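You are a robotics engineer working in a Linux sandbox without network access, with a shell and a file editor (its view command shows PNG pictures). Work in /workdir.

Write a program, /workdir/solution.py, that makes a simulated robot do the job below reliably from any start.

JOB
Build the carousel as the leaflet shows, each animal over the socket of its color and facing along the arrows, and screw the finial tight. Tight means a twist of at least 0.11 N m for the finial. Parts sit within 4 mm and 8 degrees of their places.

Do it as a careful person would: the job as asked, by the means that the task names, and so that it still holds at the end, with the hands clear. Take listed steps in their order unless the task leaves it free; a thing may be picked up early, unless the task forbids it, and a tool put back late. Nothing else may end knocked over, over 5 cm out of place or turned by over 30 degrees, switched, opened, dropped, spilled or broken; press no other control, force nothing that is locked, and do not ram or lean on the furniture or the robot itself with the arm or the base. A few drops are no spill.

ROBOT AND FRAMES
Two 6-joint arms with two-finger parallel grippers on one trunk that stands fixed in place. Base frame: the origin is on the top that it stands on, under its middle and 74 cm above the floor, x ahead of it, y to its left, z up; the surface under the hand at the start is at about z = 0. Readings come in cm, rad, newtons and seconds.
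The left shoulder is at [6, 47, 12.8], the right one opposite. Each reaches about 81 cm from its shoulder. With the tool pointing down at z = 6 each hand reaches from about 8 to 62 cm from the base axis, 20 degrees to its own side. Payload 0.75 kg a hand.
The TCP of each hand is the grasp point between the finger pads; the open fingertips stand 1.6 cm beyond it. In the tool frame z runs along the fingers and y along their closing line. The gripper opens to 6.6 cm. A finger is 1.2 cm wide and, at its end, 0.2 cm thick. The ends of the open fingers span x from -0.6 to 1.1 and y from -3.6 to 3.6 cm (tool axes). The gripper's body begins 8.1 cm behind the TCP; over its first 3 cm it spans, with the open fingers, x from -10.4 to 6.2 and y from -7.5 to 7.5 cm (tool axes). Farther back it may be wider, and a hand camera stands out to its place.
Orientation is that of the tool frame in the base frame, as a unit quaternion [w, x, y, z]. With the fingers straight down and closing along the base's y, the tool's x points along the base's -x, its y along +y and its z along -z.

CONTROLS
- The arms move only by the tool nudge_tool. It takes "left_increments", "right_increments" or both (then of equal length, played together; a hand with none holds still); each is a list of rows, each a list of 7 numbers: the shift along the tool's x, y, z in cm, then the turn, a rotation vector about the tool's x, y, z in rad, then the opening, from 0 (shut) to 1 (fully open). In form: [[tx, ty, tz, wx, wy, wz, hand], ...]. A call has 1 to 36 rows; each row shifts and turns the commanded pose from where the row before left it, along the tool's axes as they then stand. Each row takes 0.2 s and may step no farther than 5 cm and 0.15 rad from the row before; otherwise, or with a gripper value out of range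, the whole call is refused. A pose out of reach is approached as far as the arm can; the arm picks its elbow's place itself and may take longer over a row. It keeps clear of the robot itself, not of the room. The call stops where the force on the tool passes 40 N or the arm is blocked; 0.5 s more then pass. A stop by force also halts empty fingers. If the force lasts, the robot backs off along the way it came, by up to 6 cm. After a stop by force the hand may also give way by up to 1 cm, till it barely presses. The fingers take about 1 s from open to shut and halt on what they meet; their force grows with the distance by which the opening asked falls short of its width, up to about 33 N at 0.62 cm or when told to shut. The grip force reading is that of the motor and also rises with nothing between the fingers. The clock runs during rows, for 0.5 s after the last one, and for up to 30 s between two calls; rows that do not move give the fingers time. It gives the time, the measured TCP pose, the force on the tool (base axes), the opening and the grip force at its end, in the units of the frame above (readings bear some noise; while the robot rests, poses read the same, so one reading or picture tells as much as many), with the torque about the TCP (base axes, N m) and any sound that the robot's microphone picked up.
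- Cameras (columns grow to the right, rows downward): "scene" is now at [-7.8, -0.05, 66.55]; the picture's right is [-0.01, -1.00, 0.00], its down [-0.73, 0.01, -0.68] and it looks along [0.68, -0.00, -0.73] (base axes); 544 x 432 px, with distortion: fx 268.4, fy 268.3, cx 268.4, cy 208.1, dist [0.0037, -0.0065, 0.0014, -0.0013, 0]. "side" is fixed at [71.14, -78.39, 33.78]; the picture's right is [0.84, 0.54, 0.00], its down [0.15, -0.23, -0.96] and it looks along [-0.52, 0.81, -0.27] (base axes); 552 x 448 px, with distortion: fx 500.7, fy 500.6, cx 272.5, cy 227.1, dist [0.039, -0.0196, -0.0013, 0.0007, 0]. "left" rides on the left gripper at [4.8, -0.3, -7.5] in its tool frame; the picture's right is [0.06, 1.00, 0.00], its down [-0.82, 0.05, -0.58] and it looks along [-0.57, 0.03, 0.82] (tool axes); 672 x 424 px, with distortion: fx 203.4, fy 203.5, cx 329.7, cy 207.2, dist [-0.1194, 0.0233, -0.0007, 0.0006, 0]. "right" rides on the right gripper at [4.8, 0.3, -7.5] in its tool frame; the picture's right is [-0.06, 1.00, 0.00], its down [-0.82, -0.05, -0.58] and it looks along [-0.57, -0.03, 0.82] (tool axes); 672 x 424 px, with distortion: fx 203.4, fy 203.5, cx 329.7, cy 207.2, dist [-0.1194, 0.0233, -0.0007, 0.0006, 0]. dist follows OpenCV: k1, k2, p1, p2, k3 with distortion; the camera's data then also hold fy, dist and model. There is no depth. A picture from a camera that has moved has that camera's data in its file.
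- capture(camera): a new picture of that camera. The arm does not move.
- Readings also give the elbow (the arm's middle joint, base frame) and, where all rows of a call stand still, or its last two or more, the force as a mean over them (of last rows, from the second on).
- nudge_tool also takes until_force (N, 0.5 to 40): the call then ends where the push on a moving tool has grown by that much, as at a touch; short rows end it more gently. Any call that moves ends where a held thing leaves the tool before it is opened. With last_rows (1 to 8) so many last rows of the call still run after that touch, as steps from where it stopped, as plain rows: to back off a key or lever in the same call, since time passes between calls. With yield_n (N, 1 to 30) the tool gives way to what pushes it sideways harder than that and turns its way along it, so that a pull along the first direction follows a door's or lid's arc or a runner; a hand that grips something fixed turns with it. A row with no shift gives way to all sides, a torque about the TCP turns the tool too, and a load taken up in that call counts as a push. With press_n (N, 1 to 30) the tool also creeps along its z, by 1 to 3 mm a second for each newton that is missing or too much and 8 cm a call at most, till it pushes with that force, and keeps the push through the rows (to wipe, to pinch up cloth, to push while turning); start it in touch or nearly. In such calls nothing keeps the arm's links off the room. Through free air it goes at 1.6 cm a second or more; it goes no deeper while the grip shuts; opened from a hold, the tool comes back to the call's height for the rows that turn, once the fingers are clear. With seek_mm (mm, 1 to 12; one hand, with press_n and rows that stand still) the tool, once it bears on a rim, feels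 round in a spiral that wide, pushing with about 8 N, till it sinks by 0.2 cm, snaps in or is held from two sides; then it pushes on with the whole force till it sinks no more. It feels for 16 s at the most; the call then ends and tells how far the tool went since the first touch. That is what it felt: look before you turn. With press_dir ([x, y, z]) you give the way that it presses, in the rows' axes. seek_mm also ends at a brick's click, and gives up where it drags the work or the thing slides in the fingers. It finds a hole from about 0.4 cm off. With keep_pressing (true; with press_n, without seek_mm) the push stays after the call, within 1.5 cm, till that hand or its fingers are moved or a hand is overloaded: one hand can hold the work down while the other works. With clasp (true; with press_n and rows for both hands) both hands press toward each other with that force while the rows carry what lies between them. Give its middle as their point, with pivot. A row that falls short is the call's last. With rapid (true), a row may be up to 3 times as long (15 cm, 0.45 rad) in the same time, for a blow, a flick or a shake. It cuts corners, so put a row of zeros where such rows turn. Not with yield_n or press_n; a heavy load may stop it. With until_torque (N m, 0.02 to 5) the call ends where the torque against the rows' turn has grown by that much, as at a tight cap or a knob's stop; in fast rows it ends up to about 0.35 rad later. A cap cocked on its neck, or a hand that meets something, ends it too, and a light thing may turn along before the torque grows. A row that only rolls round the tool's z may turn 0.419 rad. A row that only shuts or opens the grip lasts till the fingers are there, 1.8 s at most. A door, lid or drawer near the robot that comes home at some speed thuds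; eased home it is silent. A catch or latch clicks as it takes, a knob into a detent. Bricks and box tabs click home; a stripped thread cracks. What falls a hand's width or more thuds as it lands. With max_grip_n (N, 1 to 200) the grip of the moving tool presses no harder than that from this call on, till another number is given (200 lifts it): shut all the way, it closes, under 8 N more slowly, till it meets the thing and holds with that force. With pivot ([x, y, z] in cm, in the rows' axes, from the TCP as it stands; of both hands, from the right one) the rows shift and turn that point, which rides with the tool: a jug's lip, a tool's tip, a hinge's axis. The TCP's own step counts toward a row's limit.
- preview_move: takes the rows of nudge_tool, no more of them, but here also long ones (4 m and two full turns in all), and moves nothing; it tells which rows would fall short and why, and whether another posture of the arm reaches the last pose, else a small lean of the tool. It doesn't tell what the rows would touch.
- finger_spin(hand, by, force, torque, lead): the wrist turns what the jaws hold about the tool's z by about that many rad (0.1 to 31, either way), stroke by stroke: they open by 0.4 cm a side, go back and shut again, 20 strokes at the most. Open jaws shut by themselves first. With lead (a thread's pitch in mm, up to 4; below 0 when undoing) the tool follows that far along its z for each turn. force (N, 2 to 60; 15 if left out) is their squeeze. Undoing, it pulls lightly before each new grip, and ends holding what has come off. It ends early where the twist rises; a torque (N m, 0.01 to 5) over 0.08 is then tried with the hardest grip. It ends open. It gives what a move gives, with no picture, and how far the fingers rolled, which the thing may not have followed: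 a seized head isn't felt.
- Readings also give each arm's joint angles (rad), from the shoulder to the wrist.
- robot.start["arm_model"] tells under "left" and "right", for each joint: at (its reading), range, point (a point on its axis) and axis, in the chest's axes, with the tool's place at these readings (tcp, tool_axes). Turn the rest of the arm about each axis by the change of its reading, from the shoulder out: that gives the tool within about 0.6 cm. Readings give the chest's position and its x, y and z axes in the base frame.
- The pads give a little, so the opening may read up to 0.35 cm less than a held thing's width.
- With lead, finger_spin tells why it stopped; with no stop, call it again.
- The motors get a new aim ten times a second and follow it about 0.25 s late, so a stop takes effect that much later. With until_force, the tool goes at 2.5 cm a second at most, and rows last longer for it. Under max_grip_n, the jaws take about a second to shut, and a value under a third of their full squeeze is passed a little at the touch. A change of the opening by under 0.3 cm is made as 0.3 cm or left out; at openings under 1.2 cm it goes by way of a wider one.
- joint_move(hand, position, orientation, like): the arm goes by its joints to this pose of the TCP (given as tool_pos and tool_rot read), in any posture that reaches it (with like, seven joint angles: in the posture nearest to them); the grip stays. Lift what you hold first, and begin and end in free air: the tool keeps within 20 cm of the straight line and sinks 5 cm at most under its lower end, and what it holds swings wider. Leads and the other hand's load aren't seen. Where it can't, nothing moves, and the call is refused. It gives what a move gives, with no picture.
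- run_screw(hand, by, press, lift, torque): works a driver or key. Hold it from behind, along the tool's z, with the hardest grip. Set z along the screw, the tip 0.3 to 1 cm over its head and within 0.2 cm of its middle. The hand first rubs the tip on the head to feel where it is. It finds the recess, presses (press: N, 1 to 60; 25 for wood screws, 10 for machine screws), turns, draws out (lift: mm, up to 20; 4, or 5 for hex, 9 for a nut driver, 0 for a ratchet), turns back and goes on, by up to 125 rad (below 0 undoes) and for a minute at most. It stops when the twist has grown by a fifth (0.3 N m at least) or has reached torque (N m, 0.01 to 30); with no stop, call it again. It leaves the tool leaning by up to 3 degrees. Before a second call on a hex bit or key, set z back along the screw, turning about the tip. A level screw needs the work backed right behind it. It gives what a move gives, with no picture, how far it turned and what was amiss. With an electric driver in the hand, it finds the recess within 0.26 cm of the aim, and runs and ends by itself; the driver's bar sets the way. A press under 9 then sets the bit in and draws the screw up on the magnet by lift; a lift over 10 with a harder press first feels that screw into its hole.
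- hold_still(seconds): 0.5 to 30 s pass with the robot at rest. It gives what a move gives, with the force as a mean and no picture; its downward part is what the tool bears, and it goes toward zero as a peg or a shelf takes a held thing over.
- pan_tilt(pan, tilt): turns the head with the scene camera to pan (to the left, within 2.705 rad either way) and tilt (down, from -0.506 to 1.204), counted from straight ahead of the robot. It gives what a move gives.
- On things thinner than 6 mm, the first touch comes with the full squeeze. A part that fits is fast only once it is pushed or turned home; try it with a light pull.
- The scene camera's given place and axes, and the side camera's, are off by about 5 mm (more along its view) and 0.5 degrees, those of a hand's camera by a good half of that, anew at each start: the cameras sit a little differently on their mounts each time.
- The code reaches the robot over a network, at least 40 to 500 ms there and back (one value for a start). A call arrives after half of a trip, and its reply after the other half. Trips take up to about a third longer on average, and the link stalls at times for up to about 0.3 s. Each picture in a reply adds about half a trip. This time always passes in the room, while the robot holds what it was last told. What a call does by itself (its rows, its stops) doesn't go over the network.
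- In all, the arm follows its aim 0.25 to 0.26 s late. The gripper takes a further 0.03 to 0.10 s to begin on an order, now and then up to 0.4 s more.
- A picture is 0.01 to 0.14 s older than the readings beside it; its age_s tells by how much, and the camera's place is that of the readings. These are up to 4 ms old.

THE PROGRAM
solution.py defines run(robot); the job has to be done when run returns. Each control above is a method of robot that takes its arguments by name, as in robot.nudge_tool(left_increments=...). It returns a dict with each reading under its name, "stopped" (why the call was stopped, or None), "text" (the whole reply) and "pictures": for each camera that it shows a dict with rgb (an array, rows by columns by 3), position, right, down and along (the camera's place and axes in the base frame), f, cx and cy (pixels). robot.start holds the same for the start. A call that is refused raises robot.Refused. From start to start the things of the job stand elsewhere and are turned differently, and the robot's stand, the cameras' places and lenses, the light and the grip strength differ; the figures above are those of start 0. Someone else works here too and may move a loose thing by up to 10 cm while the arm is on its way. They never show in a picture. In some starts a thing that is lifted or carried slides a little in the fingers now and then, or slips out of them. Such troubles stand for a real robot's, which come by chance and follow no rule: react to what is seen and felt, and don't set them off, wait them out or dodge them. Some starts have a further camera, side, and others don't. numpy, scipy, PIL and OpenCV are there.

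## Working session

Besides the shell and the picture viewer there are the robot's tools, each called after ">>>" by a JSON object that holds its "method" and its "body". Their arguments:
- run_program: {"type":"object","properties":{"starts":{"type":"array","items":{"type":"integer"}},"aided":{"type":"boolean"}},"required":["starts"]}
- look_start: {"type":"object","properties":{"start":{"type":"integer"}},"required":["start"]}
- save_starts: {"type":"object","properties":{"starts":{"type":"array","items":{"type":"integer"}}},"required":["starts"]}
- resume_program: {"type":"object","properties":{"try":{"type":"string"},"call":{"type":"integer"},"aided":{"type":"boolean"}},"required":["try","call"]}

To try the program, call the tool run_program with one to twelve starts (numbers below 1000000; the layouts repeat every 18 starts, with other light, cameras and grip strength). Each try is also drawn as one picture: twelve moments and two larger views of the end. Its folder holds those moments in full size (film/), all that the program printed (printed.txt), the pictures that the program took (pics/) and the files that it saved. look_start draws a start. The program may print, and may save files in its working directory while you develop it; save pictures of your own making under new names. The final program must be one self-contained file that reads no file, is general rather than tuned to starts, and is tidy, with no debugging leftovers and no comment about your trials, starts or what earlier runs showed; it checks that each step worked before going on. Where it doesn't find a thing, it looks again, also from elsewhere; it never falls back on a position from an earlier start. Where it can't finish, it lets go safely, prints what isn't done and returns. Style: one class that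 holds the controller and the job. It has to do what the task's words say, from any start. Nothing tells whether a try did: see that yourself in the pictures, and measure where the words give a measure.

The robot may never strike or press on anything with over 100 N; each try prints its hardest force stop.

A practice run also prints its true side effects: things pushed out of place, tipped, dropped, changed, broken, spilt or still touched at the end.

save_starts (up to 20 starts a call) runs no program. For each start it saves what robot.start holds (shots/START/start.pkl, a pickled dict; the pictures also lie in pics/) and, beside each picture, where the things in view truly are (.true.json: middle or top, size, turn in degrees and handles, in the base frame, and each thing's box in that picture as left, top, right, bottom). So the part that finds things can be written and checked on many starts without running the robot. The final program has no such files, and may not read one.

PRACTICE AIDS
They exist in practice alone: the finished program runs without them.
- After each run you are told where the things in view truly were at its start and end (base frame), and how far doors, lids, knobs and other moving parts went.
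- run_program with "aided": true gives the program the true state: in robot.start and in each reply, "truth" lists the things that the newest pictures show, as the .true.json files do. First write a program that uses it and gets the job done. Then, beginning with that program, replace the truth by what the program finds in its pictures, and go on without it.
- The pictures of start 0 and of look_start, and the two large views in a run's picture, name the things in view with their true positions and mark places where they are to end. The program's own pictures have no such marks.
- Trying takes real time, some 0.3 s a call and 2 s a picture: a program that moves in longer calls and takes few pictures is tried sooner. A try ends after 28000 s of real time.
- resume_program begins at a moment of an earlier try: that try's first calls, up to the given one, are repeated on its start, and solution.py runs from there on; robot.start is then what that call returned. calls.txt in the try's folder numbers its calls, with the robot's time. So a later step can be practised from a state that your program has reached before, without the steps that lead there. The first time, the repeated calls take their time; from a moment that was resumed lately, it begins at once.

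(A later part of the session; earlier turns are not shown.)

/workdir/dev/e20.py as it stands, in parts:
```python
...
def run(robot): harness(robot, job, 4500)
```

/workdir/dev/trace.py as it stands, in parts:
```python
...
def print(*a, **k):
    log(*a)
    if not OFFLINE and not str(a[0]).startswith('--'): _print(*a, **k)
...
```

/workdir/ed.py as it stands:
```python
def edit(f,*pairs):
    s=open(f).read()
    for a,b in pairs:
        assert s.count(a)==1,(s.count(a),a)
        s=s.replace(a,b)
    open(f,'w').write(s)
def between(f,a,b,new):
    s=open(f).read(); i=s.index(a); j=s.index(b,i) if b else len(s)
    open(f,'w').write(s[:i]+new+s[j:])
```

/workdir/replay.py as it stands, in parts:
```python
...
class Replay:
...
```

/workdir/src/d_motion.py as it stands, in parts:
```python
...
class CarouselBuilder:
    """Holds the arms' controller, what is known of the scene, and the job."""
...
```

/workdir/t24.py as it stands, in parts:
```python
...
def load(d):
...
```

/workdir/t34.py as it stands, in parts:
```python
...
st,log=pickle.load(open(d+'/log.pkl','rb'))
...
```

```bash
cd /workdir; for s in 9 16; do grep -m1 -A26 -e '-- short bead yellow' runs/022_start$s/trace.txt | cut -c1-170; done; grep -h 'verify' runs/022_start*/trace.txt | grep -v bead | sort | cut -c1-90 | awk '{k=$2; n[k]++; s=$(NF-3); if(!(k in mn)||s<mn[k])mn[k]=s; p=$NF; gsub("]","",p); if(!(k in mp)||p<mp[k])mp[k]=p} END{for(k in n)print k,n[k],"min share",mn[k],"min painted",mp[k]}'; cat t24.py
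```

```text
-- short bead yellow call 292 t 453.9
 examine 298 short bead -> short bead [-14.3 -9.5 0.1] lean 0
 examine 304 short bead -> None [7.4 -13.6 1.2] lean 0
 examine 308 short bead -> short bead [11.4 -33.4 1.3] lean 0
 examine 312 long bead -> long bead [-11.8 -5.2 1.2] lean 0
 plan left cost 2.3 w 1.9 tilt 15 at [-14.3 -9.5 0.1] lean 0 
  feel 322 [1.2 0.7 -0.2 0.1 3.9 0.0] sh 0.70 w 1.69
-- short bead yellow call 322 t 507.7
  feel 325 [-0.2 -0.0 0.3 0.0 1.6 0.0] sh 0.70 w 1.69
  platform [-180.0 -0.1 -1.8] 
  mouth [-0.3 0.1 -0.0] sh 0.70
  feel 330 [0.0 0.0 -0.0 0.0 0.2 0.0] sh 0.69 w 1.69
  feel 342 [-0.0 0.0 -0.1 -0.0 0.7 0.0] sh 0.47 w 1.69
  enter True [-0.3 -1.0 -4.6] [-0.5 -0.7 -10.6]
  release 343 [-0.06 5.77 7.98] F [0 -0 4]
  platform [179.8 0.1 -2.0] 
  verify short bead [-1.0 -0.7 0.6 -0.0 0.0 0.5] sh 0.98 cov [0.16 0.58]
  platform [180.0 1.3 -1.0] 
  verify short bead [-0.6 -0.2 1.0 -0.0 0.0 0.0] sh 0.86 cov [0.19 0.59]
  platform [180.0 0.5 -0.4] 
  verify short bead [-0.4 -0.7 0.7 0.0 -0.0 0.1] sh 0.91 cov [0.19 0.68]
 examine 356 short bead -> None [0.1 5.8 6.0] lean 0
Setback: the short bead does not show in its place
-- short bead yellow call 357 t 559.0
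 sweep 363
 examine 369 short bead -> None [3.0 1.6 1.2] lean 0
 sweep 371
-- short bead yellow call 385 t 613.2
 examine 391 short bead -> short bead [-16.6 -40.6 -0.1] lean 0
 examine 395 short bead -> short bead [4.3 -40.5 1.3] lean 0
 plan right cost 6.9 w 1.9 tilt 38 at [-16.6 -40.6 -0.1] lean 0 
  feel 407 [1.5 0.6 0.4 -0.1 0.3 0.0] sh 0.79 w 1.67
-- short bead yellow call 407 t 646.4
  feel 409 [-0.2 0.0 0.2 0.1 -0.1 0.1] sh 0.71 w 1.67
  platform [-178.8 -0.9 -3.9] 
  mouth [-0.0 -0.0 -0.0] sh 0.85
  feel 412 [-0.1 0.1 0.2 0.0 -0.2 0.0] sh 0.71 w 1.67
  feel 430 [0.1 -0.1 0.2 -0.0 0.3 -0.0] sh 0.58 w 1.67
  enter True [-0.0 -0.1 -1.0] [-1.9 0.2 -7.7] [-1.5 -0.1 -10.7]
  release 431 [-0.15 5.66 12.04] F [6 15 1]
  platform [-178.4 -0.3 -4.0] 
  verify short bead [0.6 -0.2 0.2 0.0 -0.0 -0.0] sh 0.47 cov [0.07 0.11]
  platform [-178.4 0.1 -2.8] 
  verify short bead [0.8 -0.1 0.2 -0.0 -0.0 0.4] sh 0.98 cov [0.21 0.64]
  platform [-178.5 -0.4 -3.5] 
  verify short bead [-0.2 0.0 0.6 0.0 0.0 -0.3] sh 0.94 cov [0.19 0.59]
 examine 445 short bead -> None [-0.2 5.4 6.0] lean 0
Setback: the short bead does not show in its place
-- short bead yellow call 446 t 711.6
 sweep 452
 examine 459 short bead -> None [3.4 1.8 1.2] lean 0
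 sweep 461
 examine 467 short bead -> None [1.0 4.0 1.2] lean 0
 sweep 469
pole 24 min share 0.68 min painted 0.77
washer 6 min share 0.56 min painted 0.46
yellow 6 min share 0.51 min painted 0.88
platform 6 min share 0.66 min painted 0.87
teal 8 min share 0.43 min painted 0.61
# replay a run with its own program, collecting views
import sys,importlib.util,io,contextlib,pickle,numpy as np
from replay import Replay
def collect(d):
    sp=importlib.util.spec_from_file_location('old',d+'/solution.py'); M=importlib.util.module_from_spec(sp); sp.loader.exec_module(M)
    out=[]; L=M.CarouselBuilder.look; H=M.CarouselBuilder.head_view
    def look(b,arm):
        v=L(b,arm); f=sys._getframe(1).f_code.co_name
        out.append(dict(call=M.BASE_CALL+len(b.robot.log),by=f,picture=v.picture,reading=v.reading,arm=arm.name,width=arm.width,state=M.snapshot(b))); return v
    def head(b):
        v=H(b); out.append(dict(call=M.BASE_CALL+len(b.robot.log),by='head',picture=v.picture,pose=v.pose,free=v.free.copy(),state=M.snapshot(b))); return v
    M.CarouselBuilder.look=look; M.CarouselBuilder.head_view=head; M.guard=lambda s:None
    with contextlib.redirect_stdout(io.StringIO()): M.run(Replay(d))
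    pickle.dump(out,open(d+'/views.pkl','wb')); return out
def load(d):
    import os,solution as S
    d='runs/'+d; out=pickle.load(open(d+'/views.pkl','rb')) if os.path.exists(d+'/views.pkl') else collect(d); V={}
    first=next((o for o in out if o['by'] not in('calibrate',)),out[-1])
    for o in out:
        b=S.restore(None,(first if o['by']=='calibrate' else o)['state'])
        if o['by']=='head': v=S.make_view(o['picture'],o['pose'],b.head_gain); v.free=o['free']
        else: arm=next(a for a in b.arms if a.name==o['arm']); v=b.hand_view(arm,o['picture'],o['reading'],o['width']); v.arm=arm
        v.b=b; v.by=o['by']; v.call=o['call']; V[o['call']]=v
    return V
if __name__=='__main__':
    V=load(sys.argv[1]); print([(c,v.by) for c,v in V.items()])
```

```bash
cd /workdir && for s in 4 12 16; do echo == $s; grep -B7 -e 'does not go in' runs/022_start$s/trace.txt | grep -v '^--' | cut -c1-250; done; echo; grep -h 'enter True' runs/022_start*/trace.txt | awk -F'[' '{print NF-1}' | sort -n | uniq -c | tr '\n' ';'
```

```text
== 4
 plan left cost 2.4 w 3.0 tilt 45 at [17.0 -2.8 1.2] lean 0 
  feel 147 [0.1 0.7 0.2 0.1 -0.0 0.1] sh 0.92 w 2.88
  feel 149 [-3.7 0.1 -0.6 0.0 4.0 0.1] sh 0.60 w 2.70
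  mouth [-0.7 0.5 -0.0] sh 0.61
  feel 151 [-0.3 -0.0 0.3 0.0 1.1 0.0] sh 0.70 w 2.70
  enter False [-1.3 -0.4 -2.8] [0.9 0.3 -3.1] [1.5 -1.4 -3.1] [0.4 0.4 -2.9] [0.1 -0.4 -3.1] [0.6 -1.2 -3.3]
Setback: the teal drum does not go in
  feel 172 [-0.1 0.1 0.3 -0.0 0.3 -0.0] sh 0.67 w 2.70
  mouth [-0.1 0.2 -0.0] sh 0.65
  feel 174 [-0.1 0.0 0.3 -0.0 0.2 -0.1] sh 0.69 w 2.70
  enter False [-0.2 0.6 -3.6] [0.7 0.1 -3.8] [1.0 -0.8 -4.0] [1.1 -0.8 -4.1] [-2.3 -0.5 -3.5] [-1.6 -0.9 -3.7] [0.5 2.5 -3.8] [1.3 1.9 -3.9] [-1.8 -1.9 -3.6] [-1.5 -2.3 -3.7] [-1.1 0.7 -3.6] [-0.6 0.3 -3.8] [-0.4 -1.9 -3.9] [0.3 -2.3 -4.1]
Setback: the teal drum does not go in
  feel 223 [0.0 -0.1 0.3 0.0 -0.9 0.0] sh 0.60 w 2.70
  mouth [-0.5 -0.3 -0.0] sh 0.64
  feel 225 [-0.1 0.0 0.2 -0.1 -2.0 -0.1] sh 0.63 w 2.70
  enter False [-1.6 -1.4 -4.4] [-1.4 -1.5 -4.5] [2.3 0.2 -4.6] [2.8 -0.3 -4.8] [-1.9 0.1 -4.4] [-1.6 -0.2 -4.4] [0.6 2.0 -4.4] [1.2 1.1 -4.3] [-2.0 -2.1 -4.3] [-1.4 -2.8 -4.6] [-0.4 -3.8 -4.5] [-0.1 -4.1 -4.7] [0.1 3.5 -4.0] [0.7 2.2 -4.4]
Setback: the teal drum does not go in
  feel 274 [-0.0 0.0 0.3 -0.1 0.2 -0.1] sh 0.61 w 2.70
  mouth [-0.2 -0.5 -0.0] sh 0.69
  feel 276 [-0.2 -0.0 0.1 -0.1 -0.5 -0.1] sh 0.63 w 2.70
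  enter False [-2.0 -0.3 -4.7] [-1.6 -0.5 -5.0] [0.9 2.0 -4.7] [1.2 1.7 -4.8] [-3.4 -1.7 -4.6] [-2.9 -2.1 -4.7] [-0.8 1.6 -4.7] [-0.5 1.0 -4.8] [-1.9 -2.7 -4.7] [-0.6 -3.7 -5.2] [1.6 -1.4 -4.9] [1.6 -1.3 -4.9]
Setback: the teal drum does not go in
== 12
 plan left cost 2.7 w 2.8 tilt 45 at [5.6 22.1 1.3] lean 0 
  feel 92 [0.1 0.4 -0.1 0.1 -0.1 -0.4] sh 0.76 w 2.84
  feel 94 [-0.4 0.3 -0.2 0.1 0.2 0.1] sh 0.74 w 2.84
  mouth [-1.7 2.5 0.0] sh 0.64
  feel 97 [-0.0 0.0 -0.0 0.1 -0.0 0.0] sh 0.72 w 2.84
  enter False [0.3 0.3 0.6] [-0.3 1.7 0.9] [1.8 0.6 0.9] [-1.9 1.0 1.0]
Setback: the platform does not go in
 plan left cost 2.4 w 3.0 tilt 45 at [12.2 -0.3 1.3] lean 0 
  feel 168 [0.2 0.6 0.2 0.1 0.1 0.1] sh 0.84 w 2.84
  feel 170 [-0.1 0.1 0.3 0.0 0.5 0.0] sh 0.67 w 2.84
  mouth [-0.8 -0.2 -0.0] sh 0.57
  feel 172 [-0.0 0.0 1.2 0.0 3.5 0.0] sh 0.65 w 2.84
  enter False [0.2 0.2 -0.0] [0.5 0.2 0.3] [0.6 -0.3 -0.1] [-0.8 -0.8 -0.2]
Setback: the teal drum does not go in
== 16
 plan left cost 2.4 w 3.0 tilt 45 at [14.7 -4.4 1.3] lean 0 
  feel 134 [-0.1 0.5 -0.0 0.2 0.1 0.2] sh 0.73 w 2.86
  feel 137 [-0.2 0.0 1.2 -0.0 3.8 -0.0] sh 0.65 w 2.86
  mouth [-1.3 -0.5 -0.0] sh 0.52
  feel 139 [-0.2 0.0 0.7 -0.0 0.9 -0.1] sh 0.66 w 2.86
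  enter False [-0.2 2.2 -1.0] [-0.5 0.4 -1.2] [0.9 -0.3 -1.6] [-1.0 -1.1 -1.4]
Setback: the teal drum does not go in
  feel 304 [0.1 0.5 -0.3 0.5 1.8 0.5] sh 0.84 w 0.68
  feel 306 [-0.6 0.2 -0.2 -0.1 -0.9 -0.1] sh 0.72 w 0.68
  platform [-177.0 -0.6 -2.5] 
  mouth [0.0 -0.3 -0.0] sh 0.77
  feel 308 [0.1 -0.2 -0.2 -0.0 -0.2 -0.0] sh 0.87 w 0.68
  enter False [-1.3 0.1 0.1] [-2.2 1.2 -0.9] [1.4 -0.7 -1.4] [-1.1 -0.9 -1.4]
Setback: the pole does not go in

     34 2;     14 3;      6 4;      3 5;      4 6;      1 8;
```

```bash
cd /workdir && cat t35.py t34.py | cut -c1-260; python3 - <<'E'
from ed import *
edit('t24.py',("    with contextlib.redirect_stdout(io.StringIO()): M.run(Replay(d))","""    import os; R=Replay(d); R.log=R.log[:int(os.environ.get('UPTO',9999))]; M.OFFLINE=True; M.CarouselBuilder.finish=lambda b:None
    with contextlib.redirect_stdout(io.StringIO()): M.run(R)"""))
E
export UPTO=560 OMP_NUM_THREADS=1; time (for s in 4 12 16 3 0 9; do echo 022_start$s; done | xargs -P2 -I{} sh -c 'python3 t24.py {} | wc -c')
```

```text
# re-run feel on recorded views against the truth: python3 t35.py RUN[:calls] ...
from t24 import *; from dbg import *; from solution import *; import solution as S, time
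ims=[]; show_=dict(a.split(':') for a in sys.argv[1:] if ':' in a); E=[]; quiet='q' in sys.argv
ORG={6:(34.5,-0.5),9:(29.5,-0.5),10:(29.5,-0.5),11:(29.5,-0.5),13:(29.5,-0.5)}
for a in sys.argv[1:]:
    if a=='q': continue
    run=a.split(':')[0]; V=load(run); calls=sorted(V); hold=None; line=''; log=pickle.load(open('runs/%s/log.pkl'%run,'rb'))[1]
    org=np.r_[ORG.get(int(run.split('start')[1])%18,(34.5,4.5)),0]
    for i,c in enumerate(calls[:-1]):
        v=V[c]
        if v.by!='feel':
            if hold is not None and not quiet: print(line)
            hold=None; continue
        a=v.arm; b=v.b; sh=a.load.shape
        if hold is None: line='%s %-10s'%(run[-2:],sh.name); a.share=0
        else: a.hold=hold; a.share=share
        h0=a.hold; b.look=lambda arm:v; free=v.free.copy()
        try: S.RAW['feel'](b,a)
        except Setback as e: line+=' %d LOST'%c; continue
        hold=a.hold; share=a.share; v.free=free; P=v.tool@hold; p=spot_of(P,sh.middle)
        T=[t for t in log[c-1][2].get('truth',[]) if sh.name.split()[-1] in t['name'] and length(t['centre']-org-p)<1.5]
        line+=' | %d %.2f'%(c,a.share)
        if T:
            le=lean_of(P)/DEG; tl=T[0].get('tilt') or 0; tl=min(tl,180-tl) if sh.two_ended else tl
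            line+=' %.0f/%d z%.0f'%(le,tl,(p-T[0]['centre'])[2]*10); E.append((abs(le-tl),abs((p-T[0]['centre'])[2]*10),a.share))
        if str(c) in show_.get(run,'').split(','):
            im=showfit(v,sh,P,50,4,(336,195)); cv2.putText(im,str(c),(5,20),0,.7,(0,255,255),2); ims.append(im)
E=np.array(E); print(len(E),'mean',E.mean(0),'lean>3:',(E[:,0]>3).sum(),'z>2.5:',(E[:,1]>2.5).sum())
if ims: mont(ims,4,'v/a.png')
# aiming errors against the truth: python3 t34.py RUN
import sys,importlib.util,io,contextlib,pickle,numpy as np
from replay import Replay
d='runs/'+sys.argv[1]
sp=importlib.util.spec_from_file_location('old',d+'/solution.py'); M=importlib.util.module_from_spec(sp); sp.loader.exec_module(M)
st,log=pickle.load(open(d+'/log.pkl','rb'))
org=np.array(eval(sys.argv[2])) if len(sys.argv)>2 else np.array([34.5,4.5,0])
B=M.CarouselBuilder; F=B.feel; SM=B.sight_mouth; out=[]; f=lambda v:'['+' '.join('%5.1f'%x for x in v)+']'
def near(b,p,key):
    T=[t for t in b.robot.log[-1][2].get('truth',[]) if key in t['name']]
    if not T: return None
    t=min(T,key=lambda t:np.linalg.norm(np.array(t['centre'])-org-p)); return t if np.linalg.norm(np.array(t['centre'])-org-p)<1.5 else None
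def feel(b,arm):
    v=F(b,arm); sh=arm.load.shape; P=v.tool@arm.hold; p=M.spot_of(P,sh.middle); t=near(b,p,sh.name.split()[-1])
    if t: out.append('%4d %s %-11s held err %s lean %.0f/%s sh %.2f slant %.0f'%(len(b.robot.log),arm.name[0],sh.name,f((p-t['centre']+org)*10),M.lean_of(P)/M.DEG,t.get('tilt'),arm.share,np.degrees(np.arccos(M.unit(v.pose[:3,3]-P[:3,3])[2]))))
    return v
def sm(b,v,s):
    r=SM(b,v,s); m=r[0]
    t=near(b,m-[0,0,4.6],'pole') if s.socket and s.shape is not M.POLE else None
    if t: out.append('       mouth err %s tilt %s sh %.2f ray %s'%(f((m-[0,0,4.6]-t['centre']+org)*10),t.get('tilt'),r[1],f((m-v.pose[:3,3])/(m-v.pose[:3,3])[2]*10)))
    return r
B.feel=feel; B.sight_mouth=sm; M.guard=lambda s:None
with contextlib.redirect_stdout(io.StringIO()): M.run(Replay(d))
print('\n'.join(out))
1875
2837
2508
1995
3117
3343
real	2m9.511s
user	3m56.610s
sys	0m11.277s
```

```bash
cd /workdir && python3 t35.py 022_start4:147,149,151,172 022_start12:168,170,172 022_start16:137 022_start3 022_start0 022_start9 | grep -v pole | cut -c1-230
```

```text
t4 washer     | 59 0.78 0/1 z1 | 61 0.69 1/1 z-1 | 63 0.69 0/1 z-1 | 74 0.53 3/3 z-1
t4 platform   | 90 0.74 1/1 z0 | 93 0.73 1/1 z1 | 96 0.69 1/1 z0 | 122 0.71 2/2 z1
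t4 teal drum  | 147 0.92 0/1 z-1 | 149 0.60 5/1 z-3 | 151 0.70 1/3 z-3 | 172 0.67 0/7 z-4 | 174 0.69 1/6 z-5 | 223 0.60 1/9 z-5 | 225 0.63 2/8 z-6 | 274 0.61 0/6 z-6 | 276 0.63 0/6 z-6 | 320 0.75 7/7 z-3
t4 teal drum  | 336 0.89 1/0 z-1 | 338 0.67 2/2 z-0 | 341 0.66 0/1 z1 | 349 0.67 2/1 z-0
t4 yellow drum | 364 0.93 0/0 z-1 | 367 0.92 1/1 z-0 | 369 0.91 0/1 z-1 | 377 0.92 2/1 z-1
t4 short bead | 529 0.69 1/1 z-1 | 531 0.68 0/1 z-0 | 533 0.59 0/0 z-0 | 543 0.50 6/3 z-1
12 washer     | 63 0.88 1/2 z2 | 65 0.83 0/1 z1 | 67 0.80 0/0 z1 | 75 0.60 2/2 z1
12 platform   | 92 0.76 0/0 z1 | 94 0.74 0/1 z1 | 97 0.72 0/1 z1 | 125 0.79 1/0 z2 | 128 0.74 0/1 z1 | 146 0.74 3/3 z1
12 teal drum  | 168 0.84 0/1 z1 | 170 0.67 1/1 z1 | 172 0.65 3/1 z-0 | 194 0.80 3/4 z0 | 196 0.85 1/2 z-0 | 210 0.84 4/4 z0
12 yellow drum | 223 0.94 0/1 z1 | 226 0.94 1/1 z1 | 228 0.93 0/0 z-0 | 236 0.92 2/3 z1
12 short bead | 388 0.70 1/1 z-1 | 390 0.71 1/1 z1 | 392 0.64 1/0 z1 | 400 0.48 2/2 z1
12 short bead | 462 0.74 1/1 z-0 | 464 0.66 1/0 z1 | 466 0.67 0/0 z1 | 477 0.51 2/2 z1
16 washer     | 59 0.81 0/0 z1 | 61 0.73 1/1 z1 | 63 0.71 0/0 z0 | 71 0.66 2/2 z-0
16 platform   | 87 0.73 1/1 z2 | 90 0.76 1/1 z2 | 93 0.74 1/1 z1 | 108 0.72 3/3 z1
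16 teal drum  | 134 0.73 1/1 z2 | 137 0.65 4/1 z-1 | 139 0.66 0/4 z-1 | 162 0.65 2/5 z-2 | 164 0.68 0/7 z-2 | 190 0.63 3/1 z-2
16 yellow drum | 206 0.90 0/0 z2 | 209 0.91 1/1 z1 | 211 0.91 0/0 z0 | 221 0.90 2/2 z-1
16 short bead | 407 0.79 0/0 z-1 | 409 0.71 1/2 z1 | 412 0.71 0/1 z0 | 430 0.58 2/3 z1
16 short bead | 525 0.78 1/2 z0 | 528 0.78 1/2 z1 | 531 0.72 0/1 z1 | 545 0.56 1/2 z2
t3 washer     | 56 0.79 0/1 z1 | 59 0.64 1/0 z2 | 61 0.54 0/0 z1 | 77 0.25 2/1 z1
t3 platform   | 98 0.70 0/0 z1 | 101 0.73 1/1 z1 | 104 0.71 0/0 z1 | 127 0.70 3/3 z1
t3 teal drum  | 163 0.80 2/2 z-0 | 166 0.89 1/1 z0 | 168 0.88 0/0 z-0 | 175 0.85 2/2 z0
t3 yellow drum | 188 0.93 0/1 z0 | 191 0.93 0/1 z1 | 193 0.92 0/0 z0 | 197 0.94 1/1 z1
t3 short bead | 340 0.68 0/0 z-1 | 342 0.67 3/1 z-1 | 344 0.60 1/2 z-0 | 362 0.35 3/1 z-1
t0 washer     | 55 0.85 0/0 z1 | 57 0.69 0/1 z1 | 60 0.77 0/1 z0 | 64 0.60 3/4 z-1
t0 platform   | 85 0.70 0/1 z1 | 88 0.73 1/0 z2 | 90 0.74 0/1 z2 | 104 0.68 2/2 z2
t0 teal drum  | 149 0.85 0/0 z2 | 151 0.68 1/0 z1 | 153 0.69 1/1 z0 | 160 0.67 2/4 z1
t0 yellow drum | 176 0.90 1/1 z3 | 178 0.93 0/1 z1 | 180 0.91 0/1 z1 | 188 0.91 3/4 z1
t0 short bead | 346 0.73 1/1 z1 | 349 0.73 0/1 z-0 | 351 0.66 1/2 z1 | 362 0.43 3/5 z1
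t0 short bead | 448 0.67 1/1 z0 | 451 0.76 1/1 z0 | 457 0.78 0/1 z0 | 483 0.51 2/3 z1
t9 washer     | 52 0.79 1/1 z1 | 55 0.46 0/0 z1 | 57 0.56 1/1 z1 | 75 0.37 2/1 z1
t9 platform   | 94 0.73 0/0 z1 | 97 0.74 1/1 z0 | 100 0.71 0/0 z1 | 108 0.73 2/3 z2
t9 teal drum  | 128 0.89 1/1 z1 | 130 0.80 0/1 z-0 | 132 0.81 0/1 z0 | 140 0.71 2/3 z-0
t9 yellow drum | 157 0.92 0/0 z1 | 159 0.95 1/1 z0 | 161 0.94 1/1 z0 | 169 0.92 2/3 z1
t9 short bead | 322 0.70 4/6 z1 | 325 0.70 2/3 z1 | 330 0.69 1/1 z1 | 342 0.47 2/2 z2
t9 short bead | 446 0.65 1/0 z0 | 448 0.59 0/0 z-0 | 450 0.56 1/0 z0 | 459 0.55 11/22 z0
259 mean [2.14 0.93 0.74] lean>3: 21 z>2.5: 13
```

View /workdir/v/a.png

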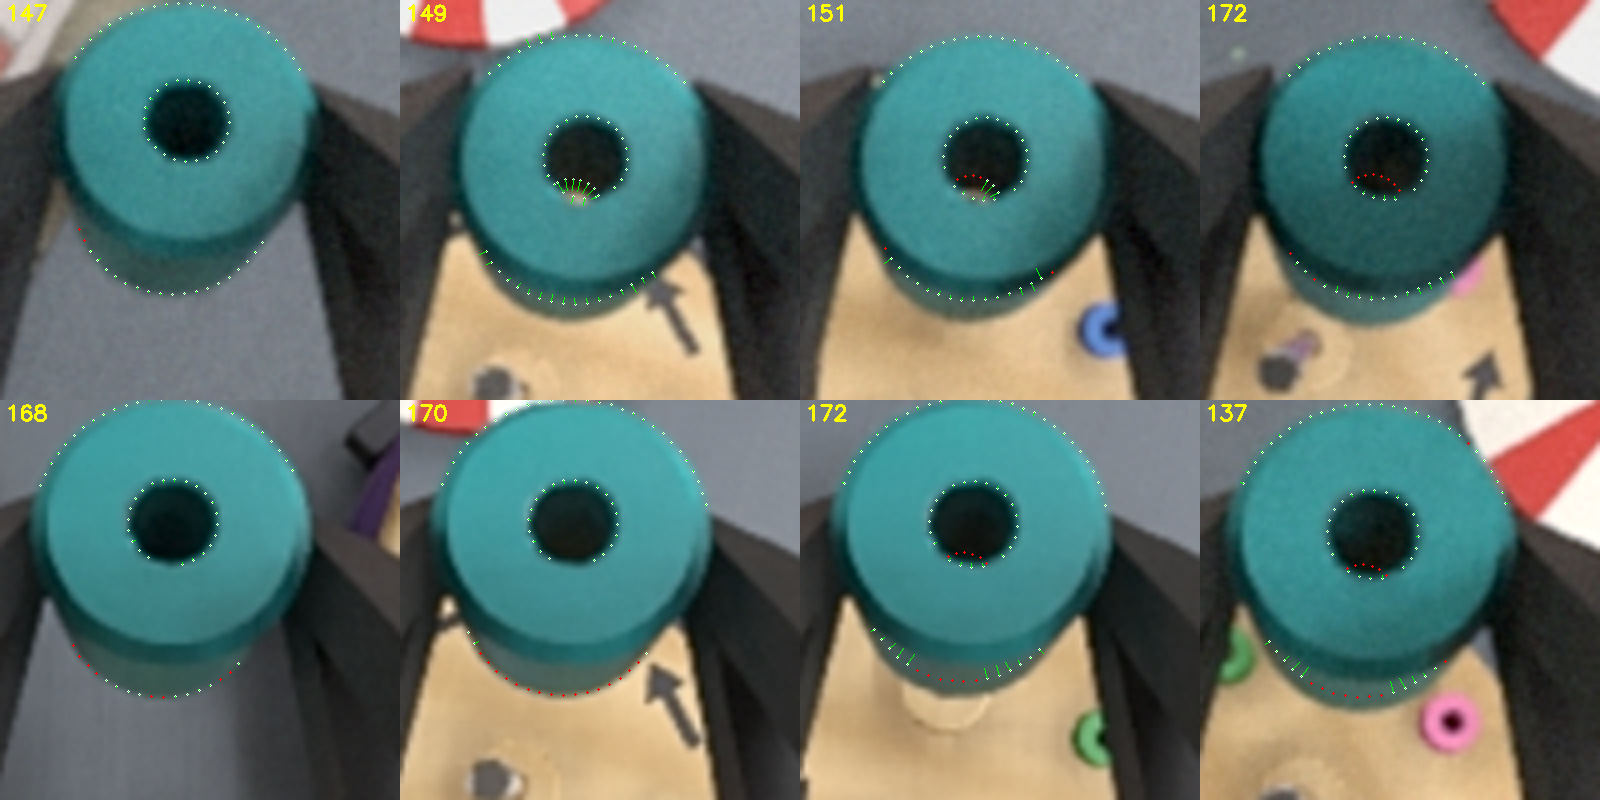

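```bash
cd /workdir && cat > t36.py <<'E'
from t24 import *; from dbg import *; from solution import *
np.set_printoptions(precision=2,suppress=True,linewidth=220)
for run,cs in (('022_start4',(147,149,172)),('022_start12',(168,170)),('022_start16',(137,)),('022_start0',(151,)),('022_start3',(166,)),('022_start9',(130,))):
    V=load(run)
    for c in cs:
        v=V[c]; col=v.hsv[195:245,329:334].mean(1); rows=np.arange(195,245)
        sel=slice(12,36,2)
        print(run,c,' '.join('%d/%.2f/%.2f'%tuple(x) for x in col[sel]))
E
python3 t36.py
```

```text
022_start4 147 182/0.76/0.25 180/0.64/0.24 172/0.47/0.23 171/0.43/0.23 172/0.41/0.24 177/0.33/0.26 196/0.18/0.39 209/0.13/0.44 211/0.13/0.45 206/0.14/0.44 213/0.13/0.43 214/0.13/0.44
022_start4 149 183/0.62/0.49 184/0.61/0.48 183/0.60/0.47 181/0.61/0.43 181/0.71/0.30 180/0.71/0.26 173/0.45/0.28 154/0.24/0.32 89/0.20/0.34 40/0.34/0.63 33/0.41/0.87 33/0.44/0.86
022_start4 172 177/0.63/0.25 178/0.64/0.25 178/0.66/0.25 179/0.62/0.21 179/0.60/0.18 179/0.54/0.19 174/0.41/0.29 174/0.36/0.36 172/0.35/0.37 118/0.15/0.41 36/0.33/0.65 33/0.43/0.77
022_start12 168 180/0.77/0.22 179/0.71/0.22 173/0.54/0.24 167/0.43/0.26 166/0.41/0.26 167/0.34/0.26 189/0.17/0.32 208/0.12/0.36 211/0.12/0.36 211/0.12/0.36 210/0.12/0.36 211/0.12/0.37
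022_start12 170 181/0.75/0.34 180/0.70/0.33 172/0.46/0.32 158/0.30/0.31 152/0.27/0.31 85/0.23/0.35 38/0.35/0.71 34/0.43/0.84 34/0.46/0.82 34/0.46/0.81 34/0.47/0.79 34/0.47/0.78
022_start16 137 180/0.65/0.33 178/0.70/0.27 176/0.78/0.21 173/0.72/0.20 166/0.46/0.28 161/0.35/0.34 156/0.32/0.33 82/0.22/0.39 38/0.35/0.69 34/0.43/0.79 34/0.44/0.79 34/0.44/0.80
022_start0 151 180/0.68/0.18 172/0.52/0.20 161/0.38/0.23 159/0.34/0.23 157/0.31/0.23 80/0.22/0.28 39/0.35/0.55 35/0.42/0.61 36/0.45/0.59 35/0.45/0.57 34/0.45/0.55 34/0.45/0.56
022_start3 166 37/0.36/0.75 33/0.45/0.80 33/0.47/0.79 33/0.47/0.78 33/0.48/0.77 33/0.49/0.77 33/0.48/0.77 32/0.48/0.76 32/0.48/0.77 33/0.49/0.77 33/0.49/0.77 33/0.48/0.77
022_start9 130 138/0.20/0.25 38/0.31/0.45 33/0.43/0.59 32/0.48/0.62 32/0.48/0.70 33/0.48/0.73 33/0.46/0.74 33/0.45/0.71 33/0.47/0.64 33/0.46/0.61 32/0.42/0.66 33/0.39/0.76
```

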